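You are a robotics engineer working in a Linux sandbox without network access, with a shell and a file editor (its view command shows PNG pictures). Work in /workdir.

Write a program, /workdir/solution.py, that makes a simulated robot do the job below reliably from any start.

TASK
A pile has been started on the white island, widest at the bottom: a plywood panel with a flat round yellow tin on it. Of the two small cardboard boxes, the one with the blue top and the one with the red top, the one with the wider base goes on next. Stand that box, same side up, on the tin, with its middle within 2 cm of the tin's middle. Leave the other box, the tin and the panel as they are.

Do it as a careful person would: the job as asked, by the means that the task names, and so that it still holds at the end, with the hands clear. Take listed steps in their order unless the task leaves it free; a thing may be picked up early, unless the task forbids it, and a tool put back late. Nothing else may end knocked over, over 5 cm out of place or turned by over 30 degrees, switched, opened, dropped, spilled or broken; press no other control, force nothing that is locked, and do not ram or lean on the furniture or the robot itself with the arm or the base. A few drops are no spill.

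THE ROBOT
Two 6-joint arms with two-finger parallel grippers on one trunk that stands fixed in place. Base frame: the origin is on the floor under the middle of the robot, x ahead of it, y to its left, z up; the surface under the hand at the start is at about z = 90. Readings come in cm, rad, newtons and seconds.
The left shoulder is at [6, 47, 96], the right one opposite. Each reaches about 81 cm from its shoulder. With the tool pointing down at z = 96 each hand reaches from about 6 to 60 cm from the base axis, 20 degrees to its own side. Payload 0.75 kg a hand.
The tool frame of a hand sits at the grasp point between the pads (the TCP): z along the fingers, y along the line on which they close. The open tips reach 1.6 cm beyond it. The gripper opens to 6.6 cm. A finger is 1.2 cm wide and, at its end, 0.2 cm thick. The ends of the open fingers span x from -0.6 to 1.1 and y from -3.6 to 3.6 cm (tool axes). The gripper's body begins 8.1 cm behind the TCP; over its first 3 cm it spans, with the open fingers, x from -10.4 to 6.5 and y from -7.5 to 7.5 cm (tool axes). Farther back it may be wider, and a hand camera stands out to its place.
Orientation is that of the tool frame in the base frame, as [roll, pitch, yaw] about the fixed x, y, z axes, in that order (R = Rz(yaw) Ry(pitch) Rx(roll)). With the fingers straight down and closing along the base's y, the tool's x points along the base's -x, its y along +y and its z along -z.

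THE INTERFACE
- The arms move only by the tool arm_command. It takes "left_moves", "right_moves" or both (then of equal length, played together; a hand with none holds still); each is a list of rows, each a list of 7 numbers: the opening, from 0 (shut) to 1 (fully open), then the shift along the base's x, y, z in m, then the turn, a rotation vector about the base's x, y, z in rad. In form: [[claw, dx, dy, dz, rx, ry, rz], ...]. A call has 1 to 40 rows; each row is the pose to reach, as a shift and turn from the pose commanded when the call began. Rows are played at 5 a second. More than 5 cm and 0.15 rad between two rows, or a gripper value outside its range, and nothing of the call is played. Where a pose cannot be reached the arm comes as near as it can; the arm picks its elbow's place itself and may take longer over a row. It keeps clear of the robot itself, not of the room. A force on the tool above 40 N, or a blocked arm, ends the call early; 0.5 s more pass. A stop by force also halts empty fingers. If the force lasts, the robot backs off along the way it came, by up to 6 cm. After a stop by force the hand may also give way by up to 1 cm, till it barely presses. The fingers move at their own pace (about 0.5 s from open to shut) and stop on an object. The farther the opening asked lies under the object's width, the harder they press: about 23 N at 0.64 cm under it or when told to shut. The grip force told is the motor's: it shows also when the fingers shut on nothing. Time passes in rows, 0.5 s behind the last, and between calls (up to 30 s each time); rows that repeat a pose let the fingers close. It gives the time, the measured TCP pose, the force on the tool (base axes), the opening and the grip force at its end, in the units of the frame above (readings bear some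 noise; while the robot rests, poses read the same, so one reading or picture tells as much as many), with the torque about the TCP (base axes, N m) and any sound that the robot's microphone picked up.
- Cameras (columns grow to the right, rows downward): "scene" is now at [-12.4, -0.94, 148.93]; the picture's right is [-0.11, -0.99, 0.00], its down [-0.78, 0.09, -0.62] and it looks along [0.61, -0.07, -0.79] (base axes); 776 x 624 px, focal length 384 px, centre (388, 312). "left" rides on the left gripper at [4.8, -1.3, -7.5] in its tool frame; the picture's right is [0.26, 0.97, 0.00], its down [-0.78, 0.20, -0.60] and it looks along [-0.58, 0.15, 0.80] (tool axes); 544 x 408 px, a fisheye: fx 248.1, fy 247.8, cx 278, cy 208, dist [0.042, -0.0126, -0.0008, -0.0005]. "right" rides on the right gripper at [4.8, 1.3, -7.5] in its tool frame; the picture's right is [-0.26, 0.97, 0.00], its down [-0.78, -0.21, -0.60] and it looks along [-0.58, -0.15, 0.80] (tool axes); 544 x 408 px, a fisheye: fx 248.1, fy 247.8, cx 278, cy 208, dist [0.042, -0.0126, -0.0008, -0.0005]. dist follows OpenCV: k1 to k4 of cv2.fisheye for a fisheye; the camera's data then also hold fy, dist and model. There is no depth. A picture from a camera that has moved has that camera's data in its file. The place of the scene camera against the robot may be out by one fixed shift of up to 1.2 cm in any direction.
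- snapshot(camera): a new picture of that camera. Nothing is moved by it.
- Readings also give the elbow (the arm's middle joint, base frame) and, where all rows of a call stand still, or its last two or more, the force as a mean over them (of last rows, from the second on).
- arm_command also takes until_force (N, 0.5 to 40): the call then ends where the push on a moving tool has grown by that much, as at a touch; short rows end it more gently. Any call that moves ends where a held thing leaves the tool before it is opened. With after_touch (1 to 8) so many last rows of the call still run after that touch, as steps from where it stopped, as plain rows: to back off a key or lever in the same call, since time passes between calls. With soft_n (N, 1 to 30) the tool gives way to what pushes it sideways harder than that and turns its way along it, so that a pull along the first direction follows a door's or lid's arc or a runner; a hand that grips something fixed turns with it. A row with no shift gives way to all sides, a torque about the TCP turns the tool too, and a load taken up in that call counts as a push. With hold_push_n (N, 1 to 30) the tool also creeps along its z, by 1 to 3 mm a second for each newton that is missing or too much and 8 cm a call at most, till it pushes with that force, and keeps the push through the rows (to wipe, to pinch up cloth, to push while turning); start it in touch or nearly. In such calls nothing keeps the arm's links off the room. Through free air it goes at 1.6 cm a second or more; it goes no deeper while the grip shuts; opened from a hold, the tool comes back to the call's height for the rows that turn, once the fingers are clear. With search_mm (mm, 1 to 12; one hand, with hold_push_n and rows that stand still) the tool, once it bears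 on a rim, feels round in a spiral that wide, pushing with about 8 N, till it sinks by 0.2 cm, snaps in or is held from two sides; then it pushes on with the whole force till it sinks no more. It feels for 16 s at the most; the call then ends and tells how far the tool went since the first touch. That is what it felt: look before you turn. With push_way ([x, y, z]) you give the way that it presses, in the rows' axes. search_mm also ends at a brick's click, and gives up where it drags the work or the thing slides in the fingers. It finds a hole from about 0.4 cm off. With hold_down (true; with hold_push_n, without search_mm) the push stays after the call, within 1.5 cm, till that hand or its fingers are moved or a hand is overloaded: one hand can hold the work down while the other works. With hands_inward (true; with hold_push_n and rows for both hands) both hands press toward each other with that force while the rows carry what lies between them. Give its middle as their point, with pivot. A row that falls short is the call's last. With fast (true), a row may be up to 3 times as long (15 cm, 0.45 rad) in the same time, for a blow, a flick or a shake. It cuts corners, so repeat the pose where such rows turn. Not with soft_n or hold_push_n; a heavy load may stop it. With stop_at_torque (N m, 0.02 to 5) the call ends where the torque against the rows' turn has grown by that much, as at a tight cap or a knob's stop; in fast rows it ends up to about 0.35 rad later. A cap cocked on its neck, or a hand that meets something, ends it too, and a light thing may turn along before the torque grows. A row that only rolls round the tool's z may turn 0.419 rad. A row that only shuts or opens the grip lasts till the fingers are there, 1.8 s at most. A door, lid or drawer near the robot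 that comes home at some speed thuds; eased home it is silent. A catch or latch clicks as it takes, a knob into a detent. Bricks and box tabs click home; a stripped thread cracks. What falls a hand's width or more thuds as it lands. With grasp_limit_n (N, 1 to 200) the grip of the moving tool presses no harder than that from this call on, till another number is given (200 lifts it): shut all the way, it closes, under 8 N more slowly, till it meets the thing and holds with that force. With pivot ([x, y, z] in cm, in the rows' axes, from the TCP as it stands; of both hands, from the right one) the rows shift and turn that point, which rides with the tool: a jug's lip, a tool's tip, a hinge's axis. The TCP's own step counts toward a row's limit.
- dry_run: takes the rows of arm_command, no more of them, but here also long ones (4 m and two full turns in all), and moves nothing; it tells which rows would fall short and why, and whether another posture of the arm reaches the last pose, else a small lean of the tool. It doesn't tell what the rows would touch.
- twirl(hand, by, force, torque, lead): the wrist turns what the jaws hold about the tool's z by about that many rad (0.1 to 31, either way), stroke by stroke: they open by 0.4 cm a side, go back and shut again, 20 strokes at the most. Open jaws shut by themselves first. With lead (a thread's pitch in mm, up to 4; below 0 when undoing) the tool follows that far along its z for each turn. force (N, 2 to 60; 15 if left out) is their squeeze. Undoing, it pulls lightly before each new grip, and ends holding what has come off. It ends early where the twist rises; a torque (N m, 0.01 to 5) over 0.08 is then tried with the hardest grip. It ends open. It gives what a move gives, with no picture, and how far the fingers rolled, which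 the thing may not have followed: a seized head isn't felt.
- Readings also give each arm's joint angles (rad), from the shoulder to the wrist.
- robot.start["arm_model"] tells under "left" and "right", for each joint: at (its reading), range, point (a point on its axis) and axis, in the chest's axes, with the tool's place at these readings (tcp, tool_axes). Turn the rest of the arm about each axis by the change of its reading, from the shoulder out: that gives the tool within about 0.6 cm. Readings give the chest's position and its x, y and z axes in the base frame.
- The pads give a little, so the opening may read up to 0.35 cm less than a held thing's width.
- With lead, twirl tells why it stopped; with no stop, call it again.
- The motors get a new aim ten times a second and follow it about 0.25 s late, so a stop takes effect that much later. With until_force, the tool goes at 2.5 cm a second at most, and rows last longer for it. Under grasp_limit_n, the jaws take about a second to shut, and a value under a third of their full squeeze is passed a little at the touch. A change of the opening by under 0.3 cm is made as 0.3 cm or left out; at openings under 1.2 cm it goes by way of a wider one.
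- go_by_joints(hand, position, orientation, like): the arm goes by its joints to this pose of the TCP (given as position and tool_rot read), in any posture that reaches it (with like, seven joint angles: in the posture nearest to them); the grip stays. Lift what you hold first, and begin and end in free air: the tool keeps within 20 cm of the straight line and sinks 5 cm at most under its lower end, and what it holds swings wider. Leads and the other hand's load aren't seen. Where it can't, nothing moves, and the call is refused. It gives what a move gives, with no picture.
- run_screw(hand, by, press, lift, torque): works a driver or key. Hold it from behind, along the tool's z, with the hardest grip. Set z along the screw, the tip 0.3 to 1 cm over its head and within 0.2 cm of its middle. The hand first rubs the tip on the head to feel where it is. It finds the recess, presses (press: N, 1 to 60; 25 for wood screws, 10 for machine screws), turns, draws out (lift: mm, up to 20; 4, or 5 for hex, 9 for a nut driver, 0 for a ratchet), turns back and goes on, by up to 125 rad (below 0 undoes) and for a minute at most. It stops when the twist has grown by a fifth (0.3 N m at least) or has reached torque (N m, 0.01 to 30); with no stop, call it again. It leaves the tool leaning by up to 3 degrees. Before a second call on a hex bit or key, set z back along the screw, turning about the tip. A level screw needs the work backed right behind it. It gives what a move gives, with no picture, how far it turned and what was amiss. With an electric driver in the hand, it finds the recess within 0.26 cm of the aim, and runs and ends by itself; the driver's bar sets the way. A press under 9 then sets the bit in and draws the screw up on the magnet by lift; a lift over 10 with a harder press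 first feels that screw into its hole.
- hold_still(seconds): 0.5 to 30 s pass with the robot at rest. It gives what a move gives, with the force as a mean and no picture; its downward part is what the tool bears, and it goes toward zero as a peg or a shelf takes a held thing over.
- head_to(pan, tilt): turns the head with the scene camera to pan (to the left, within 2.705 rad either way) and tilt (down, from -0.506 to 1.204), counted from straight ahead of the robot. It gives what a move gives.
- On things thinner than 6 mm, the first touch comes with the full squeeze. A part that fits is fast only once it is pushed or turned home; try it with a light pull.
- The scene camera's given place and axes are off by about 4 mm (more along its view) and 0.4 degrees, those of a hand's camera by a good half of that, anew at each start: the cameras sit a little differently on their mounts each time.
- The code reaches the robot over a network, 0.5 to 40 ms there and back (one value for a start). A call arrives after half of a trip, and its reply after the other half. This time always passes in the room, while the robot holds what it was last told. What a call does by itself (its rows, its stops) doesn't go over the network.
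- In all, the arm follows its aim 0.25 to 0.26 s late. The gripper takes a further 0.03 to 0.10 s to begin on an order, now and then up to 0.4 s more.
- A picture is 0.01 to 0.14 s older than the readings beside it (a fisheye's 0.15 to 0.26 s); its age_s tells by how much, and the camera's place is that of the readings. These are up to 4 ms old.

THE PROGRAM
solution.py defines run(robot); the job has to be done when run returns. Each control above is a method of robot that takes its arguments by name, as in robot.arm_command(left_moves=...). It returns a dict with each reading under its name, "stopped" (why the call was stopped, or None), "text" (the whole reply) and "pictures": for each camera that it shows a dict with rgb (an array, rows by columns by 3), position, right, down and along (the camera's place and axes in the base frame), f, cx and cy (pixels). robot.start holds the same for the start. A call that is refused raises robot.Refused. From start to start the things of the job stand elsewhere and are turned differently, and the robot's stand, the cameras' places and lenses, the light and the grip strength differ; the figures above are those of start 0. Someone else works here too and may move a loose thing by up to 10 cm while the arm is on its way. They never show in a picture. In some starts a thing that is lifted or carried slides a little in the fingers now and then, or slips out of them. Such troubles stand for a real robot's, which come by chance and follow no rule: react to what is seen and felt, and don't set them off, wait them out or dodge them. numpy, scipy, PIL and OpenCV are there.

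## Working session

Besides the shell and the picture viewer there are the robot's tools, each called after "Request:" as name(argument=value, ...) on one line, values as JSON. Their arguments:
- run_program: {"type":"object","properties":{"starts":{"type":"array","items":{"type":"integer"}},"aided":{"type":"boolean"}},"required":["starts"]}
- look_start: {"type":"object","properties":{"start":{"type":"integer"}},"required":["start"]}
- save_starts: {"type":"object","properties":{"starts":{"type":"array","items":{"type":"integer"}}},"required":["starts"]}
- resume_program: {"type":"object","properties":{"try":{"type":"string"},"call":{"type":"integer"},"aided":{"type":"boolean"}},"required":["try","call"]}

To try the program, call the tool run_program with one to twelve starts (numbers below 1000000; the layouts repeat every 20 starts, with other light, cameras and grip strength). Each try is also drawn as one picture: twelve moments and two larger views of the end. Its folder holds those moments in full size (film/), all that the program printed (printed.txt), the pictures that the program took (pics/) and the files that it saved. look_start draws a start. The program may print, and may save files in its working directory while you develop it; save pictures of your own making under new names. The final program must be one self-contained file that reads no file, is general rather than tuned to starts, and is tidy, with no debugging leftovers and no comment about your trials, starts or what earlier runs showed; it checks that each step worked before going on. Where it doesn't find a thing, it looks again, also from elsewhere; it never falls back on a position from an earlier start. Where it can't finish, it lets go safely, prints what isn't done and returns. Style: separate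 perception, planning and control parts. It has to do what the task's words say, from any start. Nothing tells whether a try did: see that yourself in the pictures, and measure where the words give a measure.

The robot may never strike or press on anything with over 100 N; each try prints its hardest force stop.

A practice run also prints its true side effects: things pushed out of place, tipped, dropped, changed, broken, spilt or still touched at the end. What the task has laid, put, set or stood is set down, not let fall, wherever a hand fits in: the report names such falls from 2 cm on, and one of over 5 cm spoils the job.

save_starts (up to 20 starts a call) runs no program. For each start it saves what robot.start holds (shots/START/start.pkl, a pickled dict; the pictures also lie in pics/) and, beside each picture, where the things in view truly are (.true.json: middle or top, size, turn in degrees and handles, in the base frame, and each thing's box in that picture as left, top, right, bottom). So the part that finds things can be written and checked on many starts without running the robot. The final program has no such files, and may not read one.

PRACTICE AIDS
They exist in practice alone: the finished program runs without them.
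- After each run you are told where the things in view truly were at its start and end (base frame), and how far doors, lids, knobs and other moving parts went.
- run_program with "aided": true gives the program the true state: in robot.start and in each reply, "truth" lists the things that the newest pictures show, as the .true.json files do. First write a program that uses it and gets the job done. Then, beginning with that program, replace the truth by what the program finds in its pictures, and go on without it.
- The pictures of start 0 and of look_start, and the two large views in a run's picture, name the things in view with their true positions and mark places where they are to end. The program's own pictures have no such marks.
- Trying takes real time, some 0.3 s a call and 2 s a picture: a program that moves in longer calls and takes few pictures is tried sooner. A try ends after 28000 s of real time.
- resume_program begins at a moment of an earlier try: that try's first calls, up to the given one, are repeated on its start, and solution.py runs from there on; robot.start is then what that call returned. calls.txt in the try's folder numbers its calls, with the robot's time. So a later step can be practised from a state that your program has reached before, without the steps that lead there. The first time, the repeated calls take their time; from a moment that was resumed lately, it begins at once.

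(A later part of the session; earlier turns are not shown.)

```bash
cd /workdir && cat dev/p2_perc.py dev/p3_plan.py
```

```text
def find_tin_under(view, tin):
    """Finds the tin again near its last place, also where most of it is hidden."""
    again, share = fit_lid(view, tin, 0.02)
    return again if share > 0.2 else None


def locate_camera(view):
    """Where a hand's camera truly sits, from the open fingers in its picture.

    The view's pose is the nominal one in the tool frame. Also gives the share of
    the fingers' outline that was seen.
    """
    points, tangents = [], []
    for side in (-1, 1):
        for start, end, count in FINGER_EDGES:
            start, end = np.array([start, end]) * [1, side, 1]
            points += [start + share * (end - start) for share in np.linspace(0.1, 0.9, count)]
            tangents += [side * (start - end)] * count
    points, tangents = np.array(points), np.array(tangents)
    darkness = -np.clip(view.light, 0.15, 0.6)

    def contrast(shift):
        pixels, normals = outline_in(view, points - shift, tangents)
        return (sample(darkness, pixels - 3 * normals) - sample(darkness, pixels + 3 * normals)).mean()

    span = np.arange(-0.9, 0.91, 0.1)
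    guess = max((np.array([x, y, z]) for x in span for y in span[2:-2] for z in (-0.3, 0.3)), key=contrast)
    shift, met = fit_outline(view, -np.minimum(view.light, 0.9), lambda v: (points - v, tangents),
                             guess, np.full(3, 0.5), (7, 4, 3), 0.05)
    return view.pose.shifted(shift), met.mean()


def sight_top(view, box, axes):
    """Pose of the box's top in the frame of a close view, or None.

    The axes are the box's expected ones in that frame; they settle which way
    along its long side counts as forward.
    """
    strength = cv2.morphologyEx(view.colour_strength(box.colour), cv2.MORPH_CLOSE, np.ones((7, 7), np.uint8))
    for patch in patches(view.colour_mask(box.colour), 2000)[:2]:
        rays = view.rays(patch) @ axes
        if rays[:, 2].max() > -0.2:
            continue
        middle, yaw, length, width = enclosing_rectangle(rays / -rays[:, 2:])
        depth = np.sqrt(box.base_area / (length * width))
        rough = Pose(view.pose.at + axes @ [*middle, -1] * depth,
                     axes @ yawed((yaw + np.pi / 2) % np.pi - np.pi / 2))

        def posed(v):
            return rough * Pose(v[:3], rotation(v[3:6]))

        def outline(v):
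            return edge_samples(posed(v).place(rectangle(box.length * v[6], box.width / v[6])), 24)

        v, met = fit_outline(view, strength, outline, [0, 0, 0, 0, 0, 0, 1],
                             np.array([2, 2, 3, 0.3, 0.3, 0.3, 0.03]), (20, 12, 6, 3, 3),
                             0.15 * np.percentile(sample(strength, patch), 60))
        if met.reshape(4, -1).mean(axis=1).min() > 0.35 and met.mean() > 0.65 and abs(v[6] - 1) < 0.06:
            return posed(v)
    return None


def track_top(view, box):
    """Finds the top of a box of known size near its expected place, also half hidden."""
    strength = view.colour_strength(box.colour)
    mask = view.colour_mask(box.colour).astype(np.float32)
    corners = rectangle(box.length, box.width)
    inner, outer = (edge_samples(rectangle(box.length + d, box.width + d), 10)[0] @ box.pose.axes.T
                    for d in (-0.9, 0.9))
    span = np.arange(-3.5, 3.51, 0.2)
    middles = box.top + np.array([[x, y, 0] for x in span for y in span])
    score = (view.read(mask, middles[:, None] + inner) - view.read(mask, middles[:, None] + outer)).mean(axis=1)

    def outline(v):
        return edge_samples(level_pose(v[0], v[1], box.top[2], v[2]).place(corners), 14)

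    v, met = fit_outline(view, strength, outline, [*middles[score.argmax(), :2], box.pose.yaw],
                         np.array([0.5, 0.5, 0.1]), (3, 2, 2), 0.04)
    if score.max() < 0.35 or met.mean() < 0.35:
        return None
    return replace(box, pose=level_pose(v[0], v[1], box.top[2], v[2]))


def standing_things(view):
    """Mask of what is neither table, bare wood nor the robot; each patch is made convex."""
    plain = (abs(view.redness) < 0.1) & (abs(view.yellowness) < 0.15)
    wood = (abs(view.redness - 0.17) < 0.15) & (abs(view.yellowness - 0.22) < 0.18)
    dark = ndimage.binary_opening(view.light < 0.33, iterations=2)
    labels, _ = ndimage.label(dark)
    large = np.flatnonzero(np.bincount(labels.ravel()) > 4000)
    robot = ndimage.binary_dilation(np.isin(labels, large) & dark, iterations=4)
    mask = np.zeros(dark.shape, np.uint8)
    for patch in patches(ndimage.binary_closing((dark | ~(plain | wood)) & ~robot, iterations=2), 150):
        cv2.fillConvexPoly(mask, cv2.convexHull(patch.astype(np.int32)), 1)
    return mask


def height_map(view, tin, lifted, others):
    """An upper bound on the height of the things round the box that is to be lifted.

    A spot counts as high as the unbroken run of covered pixels above it.
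    """
    grid = level_grid(MAP_STEP, TABLE_Z)
    mask = standing_things(view)
    for box in (lifted, *others):
        top = box.pose.place(rectangle(box.length + 2, box.width + 2))
        pixels = view.project(np.vstack([top + 0.5 * UP, top - (box.height + 0.5) * UP]))
        cv2.fillConvexPoly(mask, cv2.convexHull(pixels.astype(np.int32)), 0)
    heights = np.zeros(grid.shape[:2])
    covered = np.ones(heights.shape, bool)
    for height in np.arange(1.0, 16.0, 0.5):
        covered &= view.read(mask, grid + height * UP) > 0.5
        heights[covered] = height + 1
    heights = ndimage.grey_opening(heights, size=(3, 3))
    heights[apart(grid, tin.top) < tin.radius + 4] = 0
    for box in others:
        local = box.pose.inverse().place(grid)
        inside = (abs(local[..., 0]) < box.length / 2 + 0.3) & (abs(local[..., 1]) < box.width / 2 + 0.3)
        heights[inside] = box.top[2] - TABLE_Z + 1
    return heights


# ------------------------------------------------------------------ planning

GRIP_POINT = np.array([0.28, 0.0, 1.2])   # middle of the pads, tool frame
TIP_POINT = np.array([-0.2, 0.0, 1.66])   # lowest corner of the leaning fingertips
MAX_OPENING = 6.6
TRAVEL_Z = 112.0
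HOVER_RISE = 13.0
HIGH_ROAD = 12.0         # under the box where it can only go over things
CARRY_GAP = 1.8          # under the carried box
TIN_GAP = 2.0            # under the box as it comes over the tin
TIN_ZONE = 13.0          # within this distance of the tin the box is above its lid
WANTED_CLEARANCE = 4.0
LEAST_CLEARANCE = 0.7
LEANS = np.radians([14, 20, 26, 32, 37, 42])
BEST_LEAN = np.radians(30)
TURNS = np.radians([0, -15, 15, -30, 30, -45, 45, -60, 60, -80, 80])

# Points on the outside of the open hand, tool frame.
HAND_POINTS = np.array(
    [[x, s * y, z] for s in (-1, 1) for x, y, z in
     ((0.3, 3.6, 1.6), (-1, 4.6, -1), (1.3, 4.6, -1), (-2, 5.8, -4), (2, 5.8, -4))]
    + [[x, y, z] for x in (-3, 0, 3) for y in np.linspace(-7.5, 7.5, 7) for z in (-8.1, -11.1)]
    + [[x, y, z] for x in (-10.4, -7, 6.5) for y in (-2.5, 0, 2.5) for z in (-8.1, -11.1)]
    + [[x, y, z] for x in (-5, 5) for y in (-4, 4) for z in (-15, -19, -23)])


class Kinematics:
    """Joint-level model of one arm."""

    def __init__(self, model, chest):
        limits = np.array(model["range"], float)
        self.moving = limits[:, 1] > limits[:, 0]
        self.limits = limits[self.moving]
        self.rest = np.array(model["at"])[self.moving]
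        self.points = chest.place(model["point"])[self.moving]
        axes = np.array(model["axis"])[self.moving] @ chest.axes.T
        self.axes = axes / np.linalg.norm(axes, axis=1, keepdims=True)
        self.tool = chest * Pose(np.array(model["tcp"]), np.array(model["tool_axes"]).T)
        self.shoulder = self.points[1]

    def forward(self, joints):
        """Tool pose and Jacobian; a radian counts as 20 cm."""
        turns = rotation(self.axes * (joints - self.rest)[:, None])
        link = Pose(np.zeros(3), np.eye(3))
        points, axes = [], []
        for point, axis, turn in zip(self.points, self.axes, turns):
            points.append(link.place(point))
            axes.append(link.axes @ axis)
            link = link * Pose(point - turn @ point, turn)
        tool = link * self.tool
        return tool, np.hstack([np.cross(axes, tool.at - points), 20 * np.array(axes)]).T

    def solve(self, target, joints):
        """Joint angles for the target near the given ones, or None."""
        for _ in range(14):
            tool, jacobian = self.forward(joints)
            error = np.concatenate([target.at - tool.at, 20 * rotation_vector(target.axes @ tool.axes.T)])
            if np.linalg.norm(error) < 0.1:
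                return joints
            step = jacobian.T @ np.linalg.solve(jacobian @ jacobian.T + 0.2 * np.eye(6), error)
            joints = np.clip(joints + step / max(1, abs(step).max() / 0.5),
                             self.limits[:, 0] + 0.06, self.limits[:, 1] - 0.06)
        return None

    def follow(self, poses, joints):
        """Joint angles at the end of a path and the worst strain on it, or None."""
        worst = 0.0
        for pose in poses:
            joints = self.solve(pose, joints)
            if joints is None:
                return None
            worst = max(worst, self.strain(joints))
        return joints, worst

    def strain(self, joints):
        """Grows as the arm nears a joint limit or a stretched-out posture."""
        room = np.minimum(joints - self.limits[:, 0], self.limits[:, 1] - joints).min()
        freedom = np.linalg.svd(self.forward(joints)[1], compute_uv=False)[-1]
        return 3 * max(0, 1 - room / 0.4) ** 2 + 12 * max(0, 1 - freedom / 8) ** 2


class Clearance:
    """Distance to the nearest standing thing."""

    def __init__(self, heights):
        levels = np.arange(0, 26, MAP_STEP)
        self.field = ndimage.distance_transform_edt(levels >= heights[..., None]) * MAP_STEP

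    def of(self, points):
        cells = (points - [WORK_X[0], WORK_Y[0], TABLE_Z]) / MAP_STEP
        return ndimage.map_coordinates(self.field, np.moveaxis(cells, -1, 0), order=1, mode="nearest")

    def cost(self, poses, points, least=LEAST_CLEARANCE):
        """How closely these points, riding on each of the poses, pass by things."""
        placed = np.array([pose.place(points) for pose in poses])
        gaps = self.of(placed).min(axis=1)
        if gaps.min() < least or placed[..., 2].min() < TABLE_Z + 0.8:
            return np.inf
        shortfall = np.maximum(WANTED_CLEARANCE - gaps, 0) ** 2
        return 0.5 * shortfall.max() + shortfall.mean()


@dataclass
class Plan:
    side: str
    box: Box             # its x is the way that the fingers lean
    grasp: Pose          # the tool in the frame of the box's top
    route: list          # poses of the box's top, the last one over the tin
    cost: float


def spaced(poses, stride, turn):
    """The path through these poses in even steps, without its start."""
    steps = []
    for start, end in zip(poses, poses[1:]):
        angle = np.linalg.norm(rotation_vector(end.axes @ start.axes.T))
        count = int(np.ceil(max(np.linalg.norm(end.at - start.at) / stride, angle / turn, 1)))
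        steps += [start.toward(end, (k + 1) / count) for k in range(count)]
    return steps


def grasp_pose(box, lean):
    """The tool across the box's short side, its camera uppermost."""
    along = np.array([np.sin(lean), 0, -np.cos(lean)])
    upper = np.array([np.cos(lean), 0, np.sin(lean)])
    axes = np.column_stack([upper, np.cross(along, upper), along])
    return Pose(-min(0.45 * box.height, 2.4) * UP - axes @ GRIP_POINT, axes)


def at_height(pose, z):
    return pose.shifted((z - pose.at[2]) * UP)


def load_points(box, grasp):
    """Points on the hand and on the box in it, in the frame of the box's top."""
    rim = rectangle(box.length, box.width)
    rim = np.vstack([rim, edge_samples(rim, 3)[0]])
    return np.vstack([grasp.place(HAND_POINTS), rim, rim - box.height * UP])


def hover_pose(box, grasp):
    """The tool well above the box, with its camera looking at the top."""
    return box.pose * grasp.shifted(HOVER_RISE * UP)


def carry_height(box):
    """Height of the box's top at which it clears boards and what it stood on."""
    return max(TABLE_Z + BOARD_HEIGHT + box.height, box.top[2]) + CARRY_GAP


def over_pile(pose, goal):
    """The pose, raised as it nears the tin."""
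    beyond = max(apart(pose.at, goal.at) - TIN_ZONE, 0)
    return at_height(pose, max(pose.at[2], goal.at[2] - 0.5 * beyond))


def routes(start, low, goal, high):
    """Ways for the box's top from above its start to the goal, with what their length costs."""
    start = level_pose(*start.at, start.yaw)
    way = (goal.at - start.at) * [1, 1, 0]
    aside = np.cross(UP, way) / max(np.linalg.norm(way), 1e-6)
    for z, extra in ((low, 0), (high, 8)):
        for offset in (0, -3, 3, -6, 6, -10, 10):
            for share, turned in ((0.05, 0.0), (0.05, 1.0), (0.35, 0.5), (0.35, 1.0)):
                via = Pose(start.at + share * way + offset * aside, start.toward(goal, turned).axes)
                corners = [at_height(pose, z) for pose in (start, via, goal)]
                path = corners[:1] + spaced(corners, 2.0, 0.12)
                length = sum(apart(a.at, b.at) for a, b in zip(corners, corners[1:]))
                yield [over_pile(pose, goal) for pose in path] + [goal], extra + 0.1 * (length + turned)


def plan_route(arm, joints, box, grasp, low, goal, clearance):
    """The cheapest route that the arm can follow and its cost, or None."""
    points = load_points(box, grasp)
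    least = min(LEAST_CLEARANCE, 0.8 * clearance.of(box.pose.place(points)).min())
    rated = [(cost + clearance.cost(route, points, least), route)
             for route, cost in routes(box.pose, low, goal, max(low, TABLE_Z + HIGH_ROAD + box.height))]
    for cost, route in sorted(rated, key=lambda option: option[0])[:6]:
        if np.isfinite(cost) and arm.follow([pose * grasp for pose in route[::2] + route[-1:]], joints):
            return route, cost
    return None


def goals(arm, joints, box, grasp, tin, clearance):
    """Poses over the tin from which the arm can set the box down, with their costs, cheapest first."""
    options = []
    for turn in TURNS:
        placed = Pose(tin.top + box.height * UP, yawed(box.pose.yaw + turn))
        tools = [(placed * grasp).shifted(rise * UP) for rise in (0, 5)]
        reached = arm.follow([(box.pose * grasp).toward(tools[0], 0.5), *tools], joints)
        if reached:
            cost = reached[1] + 0.6 * abs(turn) + clearance.cost(tools, HAND_POINTS)
            options.append((cost, placed.shifted(TIN_GAP * UP)))
    return sorted((option for option in options if np.isfinite(option[0])), key=lambda option: option[0])


def plan_job(arms, postures, box, tin, clearance):
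    """Chooses the arm, the grasp and the route; None if there is no way."""
    drafts = []
    for side, arm in arms.items():
        here = arm.forward(postures[side])[0]
        for turned in (box, replace(box, pose=box.pose * level_pose(0, 0, 0, np.pi))):
            for lean in LEANS:
                grasp = grasp_pose(box, lean)
                way_in = [turned.pose * grasp.shifted(rise * UP) for rise in range(12, -1, -2)]
                came = arm.follow(spaced([here, hover_pose(turned, grasp)], 15, 0.6), postures[side])
                down = came and arm.follow(way_in[::3], came[0])
                if not down:
                    continue
                cost = down[1] + 4 * abs(lean - BEST_LEAN) + clearance.cost(way_in, HAND_POINTS)
                if np.isfinite(cost):
                    drafts += [(cost + more, side, down[0], turned, grasp, goal)
                               for more, goal in goals(arm, down[0], turned, grasp, tin, clearance)[:2]]
    plans = []
    for cost, side, joints, turned, grasp, goal in sorted(drafts, key=lambda draft: draft[0]):
        found = plan_route(arms[side], joints, turned, grasp, carry_height(box), goal, clearance)
        if found:
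            plans.append(Plan(side, turned, grasp, found[0], cost + found[1]))
        if len(plans) == 4:
            break
    return min(plans, key=lambda plan: plan.cost, default=None)
```

```bash
cd /workdir && cat dev/p4_ctl.py dev/tail.py dev/build.sh
```

```text
# ------------------------------------------------------------------- control

OPEN, SHUT = 1.0, 0.0
GRIP_FORCE = 14.0
LEAST_GRIP = 4.0
TOUCH_FORCE = 8.0
ASKEW_TILT = np.radians(7)
LEG_STEPS = 7
PARKED = {"left": np.array([20.0, 35.0, 117.0]), "right": np.array([20.0, -35.0, 117.0])}
FINGERS_DOWN = np.diag([-1.0, 1.0, -1.0])
HEAD_AIMS = ((0.0, 1.03), (-0.4, 0.9), (0.4, 0.9), (0.0, 1.2))
PLACE_TOLERANCE = 1.3
ATTEMPTS = 7


def DEBUG(*a):
    print('   #', *a)


class Rig:
    """The robot with its newest readings."""

    def __init__(self, robot):
        self.robot = robot
        self.readings = dict(robot.start)

    def call(self, name, **arguments):
        reply = getattr(self.robot, name)(**arguments)
        self.readings.update(reply)
        return reply

    def picture(self, camera):
        return self.robot.snapshot(camera=camera)["pictures"][camera]

    def scene(self):
        return View(self.picture("scene"))


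class Hand:
    """One arm with its gripper and camera."""

    def __init__(self, rig, side):
        self.rig, self.side = rig, side
        start = rig.robot.start
        chest = Pose(np.array(start["chest position"]), np.array(start["chest axes"]).T)
        self.arm = Kinematics(start["arm_model"][side], chest)
        self.claw = OPEN
        self.skew = np.eye(3)
        view = View(start["pictures"][side])
        self.white = view.white
        self.nominal_mount = view.pose = self.pose.inverse() * view.pose
        self.mount, self.mount_seen = locate_camera(view)

    def reading(self, name):
        return self.rig.readings[f"{self.side}_{name}"]

    @property
    def pose(self):
        return Pose(np.array(self.reading("position")),
                    Rotation.from_euler("xyz", self.reading("tool_rot")).as_matrix())

    @property
    def joints(self):
        return np.array(self.reading("joint angles"))[self.arm.moving]

    def view(self):
        """A picture from the hand's camera, in the tool frame."""
        view = View(self.rig.picture(self.side), self.white)
        if self.claw == OPEN and self.mount_seen < 0.85:
            view.pose = self.nominal_mount
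            self.mount, self.mount_seen = max(locate_camera(view), (self.mount, self.mount_seen),
                                              key=lambda fit: fit[1])
        view.pose = self.mount
        return view

    def move(self, *poses, stride=2.5, rest=0, **options):
        """Moves through the poses; returns why it was stopped, or None."""
        origin = self.pose
        steps = spaced([origin, *poses], stride, 0.04 * stride + 0.02)
        steps += steps[-1:] * rest
        for first in range(0, len(steps), 40):
            chunk = steps[first:first + 40]
            rows = [[self.claw, *((step.at - origin.at) / 100).tolist(),
                     *rotation_vector(step.axes @ origin.axes.T).tolist()] for step in chunk]
            stopped = self.rig.call("arm_command", **{f"{self.side}_moves": rows}, **options)["stopped"]
            DEBUG('move', self.side, len(rows), 'to', chunk[-1].at, 'err', self.pose.at - chunk[-1].at, 'F', self.reading('wrist_force'), 'w', self.reading('gripper_width'), self.reading('grip_force'), 't', self.rig.readings['clock'], stopped or '')
            if stopped:
                return stopped
            origin = chunk[-1]
        return None

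    def go(self, *poses, **options):
        stopped = self.move(*poses, **options)
        if stopped:
            raise Setback(f"the {self.side} arm was stopped: {stopped}")

    def settle(self, target, weights, tolerance, tries=4):
        """Nudges the tool on until the joints' friction lets it rest at the target."""
        for _ in range(tries):
            if np.linalg.norm(weights @ (target.at - self.pose.at)) < tolerance:
                return
            self.go(target, stride=1.0, rest=1)

    def set_claw(self, claw, **options):
        self.claw = claw
        self.move(self.pose, rest=4, **options)

    def grips(self, width):
        """Whether something this wide is pinched; a slack grip gets a moment to close again."""
        if self.claw == OPEN:
            return False
        if self.reading("grip_force") < LEAST_GRIP:
            self.move(self.pose, rest=4)
        return abs(self.reading("gripper_width") - width) < 0.8 and self.reading("grip_force") >= LEAST_GRIP

    def lower_to_touch(self, depth):
        """Sinks by that much at most; tells whether the load met something."""
        start = self.pose.at[2]
        # The joints' friction reads as a force, so it is taken up before feeling.
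        for _ in range(3):
            self.move(self.pose.shifted(-0.7 * UP), stride=0.4)
            if self.pose.at[2] < start - 0.3:
                break
        return bool(self.move(at_height(self.pose, start - depth - 1.5), stride=0.3, until_force=TOUCH_FORCE))

    def park(self):
        """Straight up from whatever lies between the fingers, then aside."""
        home = Pose(PARKED[self.side], FINGERS_DOWN)
        if np.linalg.norm(self.pose.at - home.at) < 4:
            return
        if self.pose.at[2] < TRAVEL_Z - 8:
            clear = self.pose.shifted(5 * UP)
            self.go(clear, stride=1.0)
            self.settle(clear, UP, 1.0, tries=2)
        pose = self.pose
        inward = (self.arm.shoulder - pose.at) * [1, 1, 0]
        for share in np.arange(0, 0.5, 0.05):
            high = at_height(pose.shifted(share * inward), max(pose.at[2], TRAVEL_Z))
            reached = self.arm.follow(spaced([pose, high], 5, 1), self.joints)
            if reached and reached[1] < 4:
                break
        self.claw = OPEN
        self.go(high, home, stride=3.5)


@dataclass
class Scene:
    box: Box
    other: Box
    tin: Tin
    clearance: Clearance
    upright: bool


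@dataclass
class Hold:
    """How the box sits in the hand."""
    seen: Pose           # the box's top in the tool frame, by the hand's camera
    grip: Pose           # the tool as the arm reads it, in the frame of the box's top


class Job:
    def __init__(self, robot):
        self.rig = Rig(robot)
        self.hands = {side: Hand(self.rig, side) for side in PARKED}
        self.scene = None
        self.handled = False     # whether the box has been in the fingers
        self.askew = None        # the box's pose, if it was seen resting on an edge

    # Looking

    def survey(self):
        """With both hands out of the way, finds the boxes and the tin."""
        for hand in self.hands.values():
            hand.park()
        for pan, tilt in HEAD_AIMS:
            self.rig.call("head_to", pan=pan, tilt=tilt)
            view = self.rig.scene()
            found = self.find_again(view) if self.scene else self.find_first(view)
            if found:
                box, other, tin, upright = found
                DEBUG('survey', box.top, 'yaw %.0f' % np.degrees(box.pose.yaw), np.array([box.length, box.width, box.height]), 'other', other.top, 'tin', tin.top, upright)
                self.scene = Scene(box, other, tin, Clearance(height_map(view, tin, box, [other])), upright)
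                return
        raise Setback("the two boxes and the tin were not all found")

    @staticmethod
    def find_first(view):
        boxes, tin = [find_box(view, colour) for colour in ("blue", "red")], find_tin(view)
        if tin is None or not all(boxes):
            return None
        other, box = sorted(boxes, key=lambda b: b.base_area)
        print(f"The {box.colour} box has the wider base: {box.length:.1f} x {box.width:.1f} cm "
              f"against {other.length:.1f} x {other.width:.1f} cm.")
        return box, other, tin, True

    def find_again(self, view):
        """As find_first, but the box's size is known and it may stand on the tin."""
        known = self.scene
        box, other = find_box(view, known.box.colour), find_box(view, known.other.colour)
        bare_tin = find_tin(view)
        tin = bare_tin or find_tin_under(view, known.tin)
        DEBUG('again', box and np.array([box.length, box.width, box.height]), bool(other), bool(bare_tin), bool(tin))
        if not box or not other:
            return None
        lid = tin or known.tin
        on_tin = moved_along_sight(view, box, lid.top[2] + known.box.height)
        if apart(on_tin.top, lid.top) < lid.radius + 1:
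            box = on_tin
        elif tin:
            box = moved_along_sight(view, box, TABLE_Z + known.box.height)
        else:
            return None
        upright = abs(box.length - known.box.length) < 0.7 and abs(box.width - known.box.width) < 0.6
        pose = box.pose
        if self.askew and apart(self.askew.at, pose.at) < 1:
            pose = self.askew
        return replace(known.box, pose=pose), other, lid, upright

    def check_unmoved(self):
        """Looks whether a box or the tin has left its place since the survey."""
        view = self.rig.scene()
        tin = find_tin(view)
        moves = [apart(tin.top, self.scene.tin.top)] if tin else []
        for known in (self.scene.box, self.scene.other):
            box = find_box(view, known.colour)
            if box:
                box = moved_along_sight(view, box, known.top[2])
                if abs(box.base_area / known.base_area - 1) < 0.15:
                    moves.append(apart(box.top, known.top))
        DEBUG('unmoved', np.array(moves))
        if max(moves, default=0) > 0.8:
            raise Setback("something has been moved")

    @staticmethod
    def sight(hand, plan):
        """The box's top in the tool frame."""
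        for _ in range(2):
            seen = sight_top(hand.view(), plan.box, plan.grasp.axes.T)
            if seen:
                return seen
        raise Setback("the hand's camera does not see the box where it should be")

    def true_axes(self, hand, seen):
        """The box's axes in the base frame. A level box shows how far the wrist reads askew."""
        read = hand.pose.axes @ seen.axes
        corrected = hand.skew @ read
        if self.handled and Pose(seen.at, corrected).tilt > ASKEW_TILT:
            return corrected
        swing = np.cross(read[:, 2], UP)
        hand.skew = rotation(swing * np.arccos(np.clip(read[2, 2], -1, 1)) / max(np.linalg.norm(swing), 1e-9))
        return hand.skew @ read

    # Taking the box

    def close_in(self, hand, plan):
        """Steers the open fingers down round the box; returns the box's axes."""
        grasp = plan.grasp
        gate = 0.7 - grasp.place(TIP_POINT)[2]
        last, limit = plan.box.top, 4.0
        for _ in range(25):
            seen = self.sight(hand, plan)
            axes = self.true_axes(hand, seen)
            tool = seen.inverse()
            along, across, rise = tool.place(GRIP_POINT) - grasp.place(GRIP_POINT)
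            twist = np.degrees(rotation_vector(tool.axes @ grasp.axes.T))
            place = hand.pose.at - axes @ tool.at
            DEBUG('sight %.2f %.2f %.2f' % (along, across, rise), twist, 'box by arm', place, 'skew', np.degrees(rotation_vector(hand.skew)))
            if apart(place, last) > limit:
                raise Setback("the box is not where it was seen")
            if np.linalg.norm(rotation_vector(axes @ plan.box.pose.axes.T)) > np.radians(12):
                self.askew = Pose(plan.box.top, axes) if self.handled else None
                raise Setback("the box does not stand as it seemed to")
            last, limit = place, 1.5
            square = abs(across) < 0.13 and abs(along) < 0.6 and abs(twist[2]) < 2 and abs(twist[0]) < 2.5
            if rise > gate + 0.5:
                next_rise = gate + max(0, 0.45 * (rise - gate) - 1.0)
            elif rise > gate - 0.9:
                next_rise = rise - 1.5 if square else gate
            elif rise > 0.35:
                next_rise = max(0, rise - 1.5) if abs(across) < 0.45 else gate
            else:
                return axes
            wanted = grasp.shifted(next_rise * UP)
            target = Pose(hand.pose.at + axes @ (wanted.at - tool.at),
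                          axes @ wanted.axes @ tool.axes.T @ axes.T @ hand.pose.axes)
            hand.go(target, stride=0.5 if rise < gate + 3 else 1.5, rest=1)
            if next_rise == gate:
                hand.settle(target, np.diag([0.2, 1, 0.2]) @ axes.T, 0.08)
        raise Setback("the fingers could not be lined up with the box")

    def pick(self, hand, plan):
        hover = hover_pose(plan.box, plan.grasp)
        hand.go(at_height(hover, max(hover.at[2], TRAVEL_Z)), hover, stride=3.0, rest=1)
        self.check_unmoved()
        axes = self.close_in(hand, plan)
        self.handled, self.askew = True, None
        hand.set_claw(SHUT, grasp_limit_n=GRIP_FORCE)
        if not hand.grips(plan.box.width):
            raise Setback("the fingers did not close on the box")
        return Hold(self.sight(hand, plan), Pose(plan.box.top, axes).inverse() * hand.pose)

    # Carrying it

    def check_hold(self, hand, plan, hold):
        """Makes sure that the box is still held, and allows for any slide in the fingers."""
        if not hand.grips(plan.box.width):
            raise Setback("the box slipped out of the fingers")
        seen = self.sight(hand, plan)
        slide = seen.inverse() * hold.seen
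        DEBUG('hold', slide.at, np.degrees(rotation_vector(slide.axes)))
        if np.linalg.norm(slide.at) > 0.4:
            print(f"The box slid {np.linalg.norm(slide.at):.1f} cm in the fingers.")
        return Hold(seen, slide * hold.grip)

    def reroute(self, hand, plan, hold):
        box = replace(plan.box, pose=hand.pose * hold.grip.inverse())
        scene = self.scene
        for _, goal in goals(hand.arm, hand.joints, box, hold.grip, scene.tin, scene.clearance)[:4]:
            found = plan_route(hand.arm, hand.joints, box, hold.grip, box.top[2], goal, scene.clearance)
            if found:
                return found[0]
        raise Setback("this grip does not reach the tin")

    def carry(self, hand, plan, hold):
        """Takes the box over the tin leg by leg, with a look at grip and tin after each."""
        route, count = plan.route, 1
        for _ in range(15):
            leg, route = route[:count], route[count:]
            hand.go(*[pose * hold.grip for pose in leg], stride=1.0 if count == 1 else 2.2)
            hold = self.check_hold(hand, plan, hold)
            if (hand.pose * hold.grip.inverse()).at[2] < leg[-1].at[2] - 0.5:
                hand.settle(leg[-1] * hold.grip, UP, 0.4)
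            tin = find_tin(self.rig.scene())
            if tin and apart(tin.top, self.scene.tin.top) > 1:
                self.scene.tin = tin
                route = self.reroute(hand, plan, hold)
            if not route:
                return hold
            far = sum(apart(pose.at, self.scene.tin.top) > TIN_ZONE - 2 for pose in route)
            count = min(far, LEG_STEPS) if far > 1 else len(route)
        raise Setback("the box could not be brought over the tin")

    def miss(self, hand, plan, hold, z=None):
        """Shift that would bring the held box's middle over the tin's, by the scene camera."""
        pose = hand.pose * hold.grip.inverse()
        view = self.rig.scene()
        box = track_top(view, replace(plan.box, pose=at_height(pose, z or pose.at[2])))
        DEBUG('miss', 'arm', pose.at, 'scene', box and box.top, 'tin', self.scene.tin.top)
        return (self.scene.tin.top - (box.top if box else pose.at)) * [1, 1, 0]

    def set_down(self, hand, plan, hold):
        """Centres the box, lowers it until it stands and checks the middle before letting go."""
        standing = self.scene.tin.top[2] + plan.box.height
        shift = self.miss(hand, plan, hold)
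        for tries_left in (2, 1, 0):
            if np.linalg.norm(shift) > 0.3:
                over = hand.pose.shifted(shift)
                hand.settle(over, np.diag([1, 1, 0.3]), 0.25)
            gap = (hand.pose * hold.grip.inverse()).at[2] - standing
            touched = hand.lower_to_touch(gap + 1.2)
            hold = self.check_hold(hand, plan, hold)
            gap = (hand.pose * hold.grip.inverse()).at[2] - standing
            DEBUG('touched', touched, 'gap %.2f' % gap)
            if gap > 1.2:
                shift = np.zeros(3)
                continue
            if not touched:
                raise Setback("the box met nothing at the height of the tin")
            shift = self.miss(hand, plan, hold, standing)
            if np.linalg.norm(shift) < 0.8 or not tries_left:
                hand.set_claw(OPEN)
                return
            hand.settle(hand.pose.shifted(1.3 * UP), UP, 0.4)
        raise Setback("the box could not be lowered on to the tin")

    def let_go(self, hand):
        """Stands a held box on whatever is below it, and opens the fingers."""
        if hand.grips(self.scene.box.width):
            hand.lower_to_touch(hand.pose.at[2] - TABLE_Z - self.scene.box.height / 2)
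        if hand.claw == SHUT and hand.reading("gripper_width") > 1:
            hand.set_claw(OPEN)

    # The whole job

    def move_box(self):
        scene = self.scene
        plan = plan_job({side: hand.arm for side, hand in self.hands.items()},
                        {side: hand.joints for side, hand in self.hands.items()},
                        scene.box, scene.tin, scene.clearance)
        if plan is None:
            raise Setback("neither arm has a free way from the box to the tin")
        DEBUG('plan', plan.side, np.degrees([plan.box.pose.yaw, np.arcsin(plan.grasp.axes[0, 2]), plan.route[-1].yaw]), 'cost %.1f z %.1f' % (plan.cost, plan.route[0].at[2]))
        hand = self.hands[plan.side]
        try:
            hold = self.pick(hand, plan)
            hold = self.carry(hand, plan, hold)
            self.set_down(hand, plan, hold)
        finally:
            self.let_go(hand)

    def finish(self):
        """Works until the box is seen standing on the tin; returns how far off its middle, or None."""
        for attempts_left in range(ATTEMPTS, -1, -1):
            try:
                self.survey()
                offset = apart(self.scene.box.top, self.scene.tin.top)
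                if offset < PLACE_TOLERANCE and self.scene.upright:
                    return offset
                if attempts_left:
                    self.move_box()
            except (Setback, self.rig.robot.Refused) as why:
                print(f"Setback: {why}.")
        return None


def run(robot):
    np.set_printoptions(precision=2, suppress=True, linewidth=200)
    offset = Job(robot).finish()
    if offset is None:
        print("Not done: the wider box does not stand in the middle of the tin.")
    else:
        print(f"Done: the box stands on the tin, {offset:.1f} cm from its middle.")


def _picture(self, camera):
    r = self.robot.snapshot(camera=camera)
    for t in r.get('truth', []):
        if 'screw' in t['name']: DEBUG('   truth', t['centre'], t['yaw'], t['tilt'], t['foot_top_z'])
    return r['pictures'][camera]
Rig.picture = _picture
cd /workdir; cat dev/p0_head.py dev/p1_perc.py dev/p2_perc.py dev/p3_plan.py dev/p4_ctl.py > solution.py
python3 -c "import ast;ast.parse(open('solution.py').read())"
```

```bash
cd /workdir && ls runs && grep -v truth runs/004_start14/printed.txt | cut -c1-200 | head -150
```

```text
002_start0
003_start0
004_start1
004_start14
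004_start2
004_start3
004_start5
004_start8
   # move left 10 to [ 20.  35. 117.] err [ 0.12 -0.38  0.71] F [5.4, -6.5, 8.3] w 6.6 0.1 t 2.8 
   # move right 7 to [ 20. -35. 117.] err [0.23 0.34 0.25] F [7.6, 4.9, 10.4] w 6.6 0.0 t 4.7 
The blue box has the wider base: 8.4 x 6.0 cm against 7.0 x 4.5 cm.
   # survey [ 26.75 -17.36  94.9 ] yaw 135 [8.38 5.97 4.9 ] other [ 4.9   0.17 98.2 ] tin [23.82  8.82 93.2 ] True
   # plan right [-44.79  26.    35.21] cost 5.9 z 98.7
   # move right 21 to [ 26.2  -16.81 106.65] err [-0.24 -0.22 -0.02] F [2.9, 7.0, 7.2] w 6.6 0.1 t 12.4 
   # unmoved [0.   0.01 0.  ]
   # sight -0.71 -1.21 12.40 [-2.9   0.91 -2.06] box by arm [ 27.81 -17.21  95.47] skew [-0.98  1.49  0.  ]
   # move right 6 to [ 27.25 -16.68 100.74] err [-0.13  0.05  0.45] F [0.6, 3.6, 6.2] w 6.6 0.0 t 14.8 
   # sight 0.08 -0.10 7.11 [0.31 0.56 0.01] box by arm [ 27.69 -17.02  95.32] skew [-0.72  1.85  0.  ]
   # move right 3 to [ 27.12 -16.49  98.21] err [ 0.07 -0.26 -0.03] F [1.0, 1.9, 7.1] w 6.6 0.1 t 15.9 
   # sight 0.35 -0.12 4.19 [-0.02  0.32 -0.45] box by arm [ 27.57 -16.95  95.24] skew [-0.53  2.21  0.  ]
   # move right 3 to [ 27.   -16.43  97.52] err [ 0.11  0.09 -0.06] F [1.7, 2.7, 6.8] w 6.6 0.0 t 17.1 
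   # move right 2 to [ 27.   -16.43  97.52] err [-0.04 -0.05 -0.27] F [2.6, 4.9, 5.8] w 6.6 0.1 t 18.0 
   # move right 2 to [ 27.   -16.43  97.52] err [-0.05 -0.06 -0.28] F [0.2, -2.7, 0.3] w 6.6 0.1 t 18.9 
   # move right 2 to [ 27.   -16.43  97.52] err [-0.08 -0.1  -0.23] F [-1.0, -4.2, -2.8] w 6.6 0.1 t 19.9 
   # move right 2 to [ 27.   -16.43  97.52] err [-0.06 -0.08 -0.19] F [0.0, -2.9, -3.6] w 6.6 0.0 t 20.8 
   # sight 0.07 -0.16 3.34 [-0.22 -0.36 -0.05] box by arm [ 27.57 -16.87  95.24] skew [-0.41  2.25  0.  ]
   # move right 2 to [ 27.   -16.35  97.52] err [-0.07  0.02 -0.04] F [-3.8, -7.3, -5.4] w 6.6 0.0 t 21.8 
   # sight -0.07 -0.04 3.47 [-0.13 -0.02 -0.06] box by arm [ 27.58 -16.88  95.26] skew [-0.54  2.21  0.  ]
   # move right 5 to [ 27.   -16.35  95.98] err [0.1  0.37 1.01] F [-0.6, 3.9, 7.2] w 6.6 0.0 t 23.3 
   # sight -0.17 0.37 2.97 [1.19 0.8  0.16] box by arm [ 27.55 -16.86  95.26] skew [-0.5  2.3  0. ]
   # move right 3 to [ 26.98 -16.34  97.54] err [ 0.09 -0.15 -0.46] F [-0.2, -5.7, 0.9] w 6.6 0.1 t 24.5 
   # move right 2 to [ 26.98 -16.34  97.54] err [ 0.04 -0.19 -0.18] F [-3.8, -12.0, -5.3] w 6.6 0.1 t 25.5 
   # move right 2 to [ 26.98 -16.34  97.54] err [ 0.04 -0.11 -0.1 ] F [-3.3, -6.4, -2.5] w 6.6 0.1 t 26.4 
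   # sight 0.07 -0.05 3.44 [-0.15 -0.35 -0.09] box by arm [ 27.58 -16.89  95.26] skew [-0.48  2.16  0.  ]
   # move right 4 to [ 27.   -16.37  95.94] err [0.03 0.36 0.94] F [0.9, 4.3, 10.1] w 6.6 0.0 t 27.8 
   # sight -0.21 0.30 2.89 [1.02 0.67 0.16] box by arm [ 27.57 -16.87  95.23] skew [-0.41  2.26  0.  ]
   # move right 3 to [ 26.99 -16.35  97.51] err [-0.1  -0.11 -0.58] F [-2.6, -10.5, -1.6] w 6.6 0.2 t 28.9 
   # move right 2 to [ 26.99 -16.35  97.51] err [-0.1  -0.17 -0.24] F [-4.6, -13.7, -5.2] w 6.6 0.0 t 29.9 
   # move right 2 to [ 26.99 -16.35  97.51] err [-0.03 -0.05 -0.13] F [-4.3, -9.9, -4.5] w 6.6 0.1 t 30.8 
   # sight -0.01 -0.06 3.36 [-0.61 -0.41  0.02] box by arm [ 27.58 -16.9   95.27] skew [-0.67  2.1   0.  ]
   # move right 4 to [ 27.01 -16.37  95.89] err [0.12 0.45 0.92] F [0.5, 11.2, 18.1] w 6.6 0.1 t 32.2 
   # sight -0.19 0.42 2.88 [0.99 0.67 0.34] box by arm [ 27.57 -16.86  95.17] skew [-0.52  2.35  0.  ]
   # move right 3 to [ 27.   -16.33  97.45] err [ 0.06  0.06 -0.65] F [2.3, 6.1, 2.8] w 6.6 0.1 t 33.4 
   # move right 2 to [ 27.   -16.33  97.45] err [-0.08 -0.48 -0.51] F [-2.4, -8.3, -5.1] w 6.6 0.0 t 34.3 
   # move right 2 to [ 27.   -16.33  97.45] err [-0.01 -0.11 -0.15] F [-1.9, -6.2, -5.3] w 6.6 0.1 t 35.2 
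   # move right 2 to [ 27.   -16.33  97.45] err [ 0.04  0.07 -0.1 ] F [-1.3, 0.5, -4.5] w 6.6 0.0 t 36.1 
   # move right 2 to [ 27.   -16.33  97.45] err [ 0.05  0.09 -0.08] F [1.2, 4.5, -4.6] w 6.6 0.0 t 37.0 
   # sight -0.04 0.17 3.36 [-0.18 -0.14  0.29] box by arm [ 27.54 -16.92  95.26] skew [-0.67  2.31  0.  ]
   # move right 2 to [ 26.96 -16.4   97.54] err [ 0.09  0.16 -0.14] F [3.1, 6.2, -5.0] w 6.6 0.1 t 38.0 
   # move right 2 to [ 26.96 -16.4   97.54] err [-0.    0.14  0.2 ] F [5.5, 10.7, -3.4] w 6.6 0.1 t 38.9 
   # move right 2 to [ 26.96 -16.4   97.54] err [-0.04  0.13  0.2 ] F [2.9, 9.3, -2.1] w 6.6 0.1 t 39.9 
   # sight -0.15 0.08 3.72 [ 0.33  0.31 -0.07] box by arm [ 27.55 -16.94  95.26] skew [-0.61  2.36  0.  ]
   # move right 5 to [ 26.98 -16.42  96.24] err [-0.11 -0.16  0.51] F [3.0, 9.5, 4.5] w 6.6 0.0 t 41.4 
   # sight 0.10 -0.21 2.75 [ 0.79  0.14 -0.07] box by arm [ 27.52 -16.87  95.25] skew [-0.39  2.23  0.  ]
   # move right 3 to [ 26.94 -16.34  97.53] err [-0.1  -0.34 -0.2 ] F [-3.5, -10.2, -5.5] w 6.6 0.1 t 42.6 
   # move right 2 to [ 26.94 -16.34  97.53] err [0.1  0.07 0.45] F [-5.7, -15.1, -4.0] w 6.6 0.1 t 43.5 
   # move right 2 to [ 26.94 -16.34  97.53] err [0.14 0.22 0.33] F [-1.5, -2.9, 3.8] w 6.6 0.0 t 44.5 
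   # move right 2 to [ 26.94 -16.34  97.53] err [0.08 0.14 0.07] F [1.9, 1.2, 4.6] w 6.6 0.0 t 45.4 
   # move right 2 to [ 26.94 -16.34  97.53] err [-0.13 -0.1  -0.22] F [1.9, 4.2, 5.8] w 6.6 0.0 t 46.3 
   # sight -0.07 -0.10 3.33 [-0.23 -0.2  -0.18] box by arm [ 27.51 -16.95  95.24] skew [-0.54  2.28  0.  ]
   # move right 5 to [ 26.93 -16.42  95.81] err [-0.07 -0.05  0.15] F [-0.1, 4.0, 7.2] w 6.6 0.0 t 47.9 
   # sight 0.01 -0.13 2.00 [ 0.13 -0.07 -0.02] box by arm [ 27.51 -16.89  95.21] skew [-0.38  2.15  0.  ]
   # move right 5 to [ 26.94 -16.37  94.46] err [-0.04  0.07  0.01] F [-0.2, 2.9, 6.1] w 6.6 0.2 t 49.4 
   # sight -0.04 0.02 0.54 [ 0.03 -0.19 -0.25] box by arm [ 27.49 -16.86  95.19] skew [-0.42  2.1   0.  ]
   # move right 3 to [ 26.92 -16.34  93.94] err [-0.04 -0.04 -0.12] F [0.6, 4.3, 6.0] w 6.6 0.0 t 50.6 
   # sight 0.00 -0.06 -0.08 [ 0.09 -0.11  0.14] box by arm [ 27.49 -16.86  95.15] skew [-0.64  1.94  0.  ]
   # move right 5 to [ 26.88 -16.38  93.82] err [ 0.07 -0.04 -0.01] F [-2.1, -3.7, 4.1] w 5.9 13.4 t 52.4 
   # move right 4 to [ 26.99 -16.43  97.61] err [-0.13 -0.28 -1.65] F [-1.4, -2.9, -12.0] w 5.9 13.0 t 53.8 
   # hold [ 0. -0. -0.] [ 0.1  -0.02  0.  ]
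   # move right 3 to [ 26.99 -16.43  97.61] err [ 0.08 -0.06 -0.09] F [1.5, 2.2, -10.6] w 5.9 13.4 t 55.0 
   # move right 14 to [ 27.38 -11.01  97.61] err [-0.17  0.43  0.06] F [5.6, 17.9, -1.6] w 5.9 13.3 t 58.4 
   # hold [0.   0.   0.55] [-0.03  0.48 -0.42]
The box slid 0.5 cm in the fingers.
   # move right 2 to [ 27.38 -11.    98.16] err [ 0.12  0.16 -0.03] F [5.4, 17.6, -2.9] w 5.9 13.7 t 59.4 
   # move right 12 to [26.74 -3.75 99.3 ] err [ 0.03 -0.76  0.83] F [-5.4, -15.8, -8.3] w 5.9 12.7 t 62.5 
   # hold [-0.01 -0.    0.01] [-0.07 -0.47 -0.05]
   # move right 9 to [22.93  9.22 99.57] err [-0.01  0.35 -0.49] F [-3.3, -26.8, -9.1] w 5.9 13.1 t 65.0 
   # hold [ 0.   -0.    0.02] [-0.22  0.12  0.25]
   # move right 2 to [22.94  9.21 99.59] err [-0.07  0.26 -0.57] F [1.4, 5.5, -2.0] w 5.9 13.0 t 66.0 
   # move right 2 to [22.94  9.21 99.59] err [-0.05  0.04 -1.1 ] F [3.7, 19.5, -1.3] w 5.9 12.7 t 66.9 
   # move right 3 to [22.94  9.21 99.59] err [-0.03  0.06 -0.55] F [3.9, 29.8, 1.0] w 5.9 13.2 t 68.0 
   # move right 2 to [22.94  9.21 99.59] err [-0.02  0.02 -0.18] F [1.8, 15.0, -6.3] w 5.9 12.7 t 69.0 
   # miss arm [23.8   8.84 99.92] scene [22.51 10.34 99.92] tin [23.82  8.82 93.2 ]
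   # move right 4 to [24.23  7.71 99.41] err [0.12 0.04 0.57] F [5.4, 30.4, 3.0] w 5.9 13.3 t 70.5 
   # move right 2 to [24.35  7.75 99.28] err [ 0.12 -0.06 -0.07] F [5.3, 27.7, 1.3] w 5.9 12.6 t 71.4 
   # move right 15 to [24.47  7.69 94.89] err [ 0.02 -0.13  2.96] F [0.3, 3.5, 0.5] w 5.9 13.5 t 74.6 stopped in row 13 (right hand): the force on the tool changed by as much as was asked; the command
   # hold [-0.02 -0.   -0.  ] [ 0.35 -0.79 -0.1 ]
   # touched True gap 0.26
   # miss arm [25.38  7.16 98.36] scene [24.09  8.64 98.1 ] tin [23.82  8.82 93.2 ]
   # move right 5 to [24.49  7.56 97.85] err [-0.04 -0.02 -0.04] F [2.3, 9.7, 2.0] w 6.6 0.0 t 76.5 
   # move right 5 to [ 24.45   7.54 102.81] err [ 0.   -0.06 -0.81] F [-2.3, -10.6, -7.8] w 6.6 0.1 t 78.1 
Setback: row 4 steps farther than a row can; nothing moved.
   # move right 5 to [ 24.45   7.48 107.  ] err [ 0.   -0.11  1.4 ] F [-5.4, -26.4, -12.7] w 6.6 0.0 t 79.7 
   # move right 3 to [ 24.45   7.48 107.  ] err [0.13 0.01 0.2 ] F [-2.2, -14.5, -5.2] w 6.6 0.1 t 80.8 
   # move right 19 to [ 20. -35. 117.] err [ 2.89 31.8  -4.99] F [6.4, 19.2, 10.2] w 6.6 0.2 t 82.5 
   # again [8.89 6.21 5.2 ] True False True
   # survey [24.63  7.75 98.1 ] yaw 35 [8.38 5.97 4.9 ] other [ 4.9   0.16 98.2 ] tin [23.9   8.71 93.2 ] True
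Done: the box stands on the tin, 1.2 cm from its middle.
```

```bash
cd /workdir && cat runs/004_start8/printed.txt | cut -c1-200 | tail -60; cat runs/004_start8/calls.txt | tail -30 | cut -c1-200
```

```text
   # move right 5 to [ 22.43  -0.11 100.86] err [ 0.22 -0.14 -1.71] F [11.3, 13.6, 0.0] w 6.6 0.0 t 42.5 
   #    truth [23.0, 1.5, 93.3] -59.0 11 [90.0, 96.5]
   # sight -0.11 0.52 4.58 [2.91 1.08 0.94] box by arm [22.86  1.36 96.3 ] skew [-2.08 -0.21  0.  ]
   # move right 4 to [23.12  0.19 98.26] err [-0.3   0.05  0.31] F [9.2, 11.1, 0.7] w 6.6 0.1 t 43.9 
   # move right 2 to [23.12  0.19 98.26] err [-0.21  0.04  0.22] F [6.6, 9.4, 0.9] w 6.6 0.1 t 44.8 
   # move right 2 to [23.12  0.19 98.26] err [-0.1  -0.04  0.2 ] F [-1.2, 0.2, -1.7] w 6.6 0.1 t 45.8 
   # move right 2 to [23.12  0.19 98.26] err [ 0.01 -0.23  0.13] F [-8.0, -9.2, -3.5] w 6.6 0.0 t 46.7 
   # move right 2 to [23.12  0.19 98.26] err [ 0.01 -0.11  0.26] F [-7.7, -11.3, 0.0] w 6.6 0.1 t 47.6 
   #    truth [23.0, 1.5, 93.3] -59.0 11 [90.0, 96.5]
   # sight -0.03 0.05 3.91 [-0.37  0.17  0.22] box by arm [22.93  1.34 96.27] skew [-2.08 -0.21  0.  ]
   # move right 5 to [23.33  0.34 97.05] err [-0.01  0.23  0.43] F [-1.7, -1.5, 3.7] w 6.6 0.1 t 49.2 
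   #    truth [23.0, 1.5, 93.3] -59.0 11 [90.0, 96.5]
   # sight 0.26 -0.10 2.77 [-0.03 -0.14  0.61] box by arm [23.    1.35 96.31] skew [-2.08 -0.21  0.  ]
   # move right 5 to [23.52  0.51 95.97] err [-0.03  0.14  0.03] F [1.8, 2.8, 6.2] w 6.6 0.0 t 50.8 
   #    truth [23.0, 1.5, 93.3] -59.0 11 [90.0, 96.5]
   # sight 0.18 -0.05 1.33 [ 0.09 -0.85 -0.09] box by arm [23.01  1.32 96.28] skew [-2.08 -0.21  0.  ]
   # move right 4 to [23.69  0.67 94.69] err [-0.02 -0.11  0.16] F [0.7, 1.7, 6.7] w 6.6 0.0 t 52.2 
   #    truth [23.0, 1.5, 93.3] -59.0 11 [90.0, 96.5]
   # sight -0.07 0.10 0.14 [ 0.01 -1.42 -0.28] box by arm [23.04  1.39 96.33] skew [-2.08 -0.21  0.  ]
   # move right 5 to [23.67  0.56 94.85] err [ 0.05 -0.03 -0.07] F [-1.6, -3.0, 6.5] w 5.93 11.9 t 54.3 
   #    truth [22.9, 1.4, 93.2] -59.0 11 [90.0, 96.5]
   # move right 5 to [23.69  0.51 99.18] err [-0.03 -0.12 -0.67] F [-10.5, -12.3, -4.7] w 5.93 11.7 t 55.9 
   #    truth [23.0, 1.2, 96.8] -61.0 0 [94.3, 99.4]
   # hold [ 0.01 -0.    0.  ] [0.13 0.44 0.12]
   # move right 2 to [23.69  0.52 99.18] err [ 0.14  0.   -0.37] F [-8.1, -12.1, -6.2] w 5.93 11.3 t 56.9 
   #    truth [23.2, 1.3, 97.1] -61.0 0 [94.6, 99.7]
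   # move right 2 to [ 23.98   3.23 100.01] err [-0.15 -0.01  0.06] F [-8.3, -15.5, -5.3] w 5.93 11.4 t 57.9 
   #    truth [23.3, 4.1, 98.3] -65.0 1 [95.8, 100.9]
   # hold [-0.01  0.    0.01] [-0.23 -0.13 -0.12]
   #    truth [23.3, 4.2, 98.4] -65.0 1 [95.8, 100.9]
   # move right 7 to [ 25.29  15.16 100.01] err [ 0.33  0.06 -0.47] F [-8.2, -23.6, -7.7] w 5.93 11.4 t 60.0 
   #    truth [25.7, 16.4, 97.5] -92.0 3 [94.8, 100.2]
   # hold [-0.05  0.01  0.39] [ 0.18 -0.52  0.5 ]
   # move right 2 to [ 25.27  15.12 100.41] err [-0.17  0.25 -0.79] F [-1.0, -0.5, -4.0] w 5.93 12.0 t 61.1 
   # move right 2 to [ 25.27  15.12 100.41] err [-0.12  0.22 -0.79] F [5.6, 15.3, -1.7] w 5.93 11.4 t 62.0 
   # move right 2 to [ 25.27  15.12 100.41] err [ 0.09  0.04 -1.12] F [9.8, 24.1, -1.4] w 5.93 11.7 t 62.9 
   # move right 3 to [ 25.27  15.12 100.41] err [ 0.01 -0.05 -0.43] F [1.2, 0.3, -11.6] w 5.93 12.0 t 64.0 
   #    truth [25.3, 16.2, 97.9] -91.0 2 [95.3, 100.5]
   #    truth [25.3, 16.3, 97.9] -91.0 2 [95.3, 100.5]
   # miss arm [25.46 15.04 99.77] scene [26.64 16.16 99.77] tin [25.45 15.09 93.2 ]
   # move right 3 to [24.09 14.   99.98] err [0.39 0.01 0.92] F [11.3, 26.4, 0.0] w 5.93 11.3 t 65.4 
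   # move right 2 to [24.09 14.   99.98] err [-0.01 -0.07  0.19] F [9.9, 23.9, -1.1] w 5.93 11.6 t 66.4 
   # move right 2 to [24.08 13.93 99.47] err [-0.08 -0.09 -0.01] F [8.2, 22.8, -0.9] w 5.93 11.1 t 67.3 
   # move right 13 to [24.   13.84 95.71] err [-0.16  0.    2.04] F [5.2, 13.1, 3.3] w 5.93 11.4 t 70.4 
   #    truth [23.8, 15.0, 95.7] -91.0 2 [93.1, 98.3]
   # hold [-0.09 -0.   -0.01] [ 0.16 -3.09  0.09]
   # touched False gap -0.65
   # move right 2 to [23.84 13.84 97.05] err [ 0.01 -0.03  0.67] F [8.5, 19.0, 6.3] w 5.93 12.3 t 71.5 
   # move right 2 to [23.85 13.81 97.02] err [0.03 0.04 0.68] F [3.9, 8.1, 9.1] w 5.93 11.8 t 72.4 
   # move right 2 to [23.88 13.85 97.  ] err [0.06 0.07 0.52] F [5.3, 12.3, 10.7] w 5.96 12.5 t 73.3 
   # move right 22 to [23.94 13.92 91.  ] err [0.07 0.06 6.42] F [-1.8, -3.7, -1.1] w 5.96 12.0 t 75.2 stopped in row 7 (right hand): the force on the tool changed by as much as was asked; the command
   # move right 5 to [24.01 13.98 97.42] err [ 0.   -0.01 -0.02] F [1.0, 1.7, 0.4] w 6.6 0.0 t 76.7 
Setback: the box met nothing at the height of the tin.
   # move right 5 to [ 24.01  13.97 102.4 ] err [ 0.07  0.05 -2.02] F [0.0, -0.9, -9.2] w 6.6 0.0 t 78.2 
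   # move right 4 to [ 24.01  13.97 102.4 ] err [0.15 0.23 0.02] F [-0.7, -0.5, -9.0] w 6.6 0.0 t 79.6 
   # move right 18 to [ 20. -35. 117.] err [0.03 0.39 3.36] F [4.9, 7.4, 9.9] w 6.6 0.0 t 83.7 
   #    truth [23.8, 15.1, 95.6] -91.0 0 [93.1, 98.1]
   # again [ 7.64  5.36 12.9 ] True False False
   # survey [24.52 14.64 98.2 ] yaw 89 [8.57 6.13 5.  ] other [ 6.11  6.59 98.2 ] tin [25.45 15.09 93.2 ] True
Done: the box stands on the tin, 1.0 cm from its middle.
51 55.9 s arm_command
52 55.9 s snapshot
53 56.9 s arm_command
54 56.9 s snapshot
55 57.9 s arm_command
56 58.0 s snapshot
57 58.0 s snapshot
58 60.0 s arm_command
59 60.1 s snapshot
60 61.1 s arm_command
61 62.0 s arm_command
62 62.9 s arm_command
63 64.0 s arm_command
64 64.1 s snapshot
65 64.2 s snapshot
66 65.4 s arm_command
67 66.4 s arm_command
68 67.3 s arm_command
69 70.4 s arm_command
70 70.5 s snapshot
71 71.5 s arm_command
72 72.4 s arm_command
73 73.3 s arm_command
74 75.2 s arm_command
75 76.7 s arm_command
76 78.2 s arm_command
77 79.6 s arm_command
78 83.7 s arm_command
79 84.7 s head_to
80 84.7 s snapshot
```

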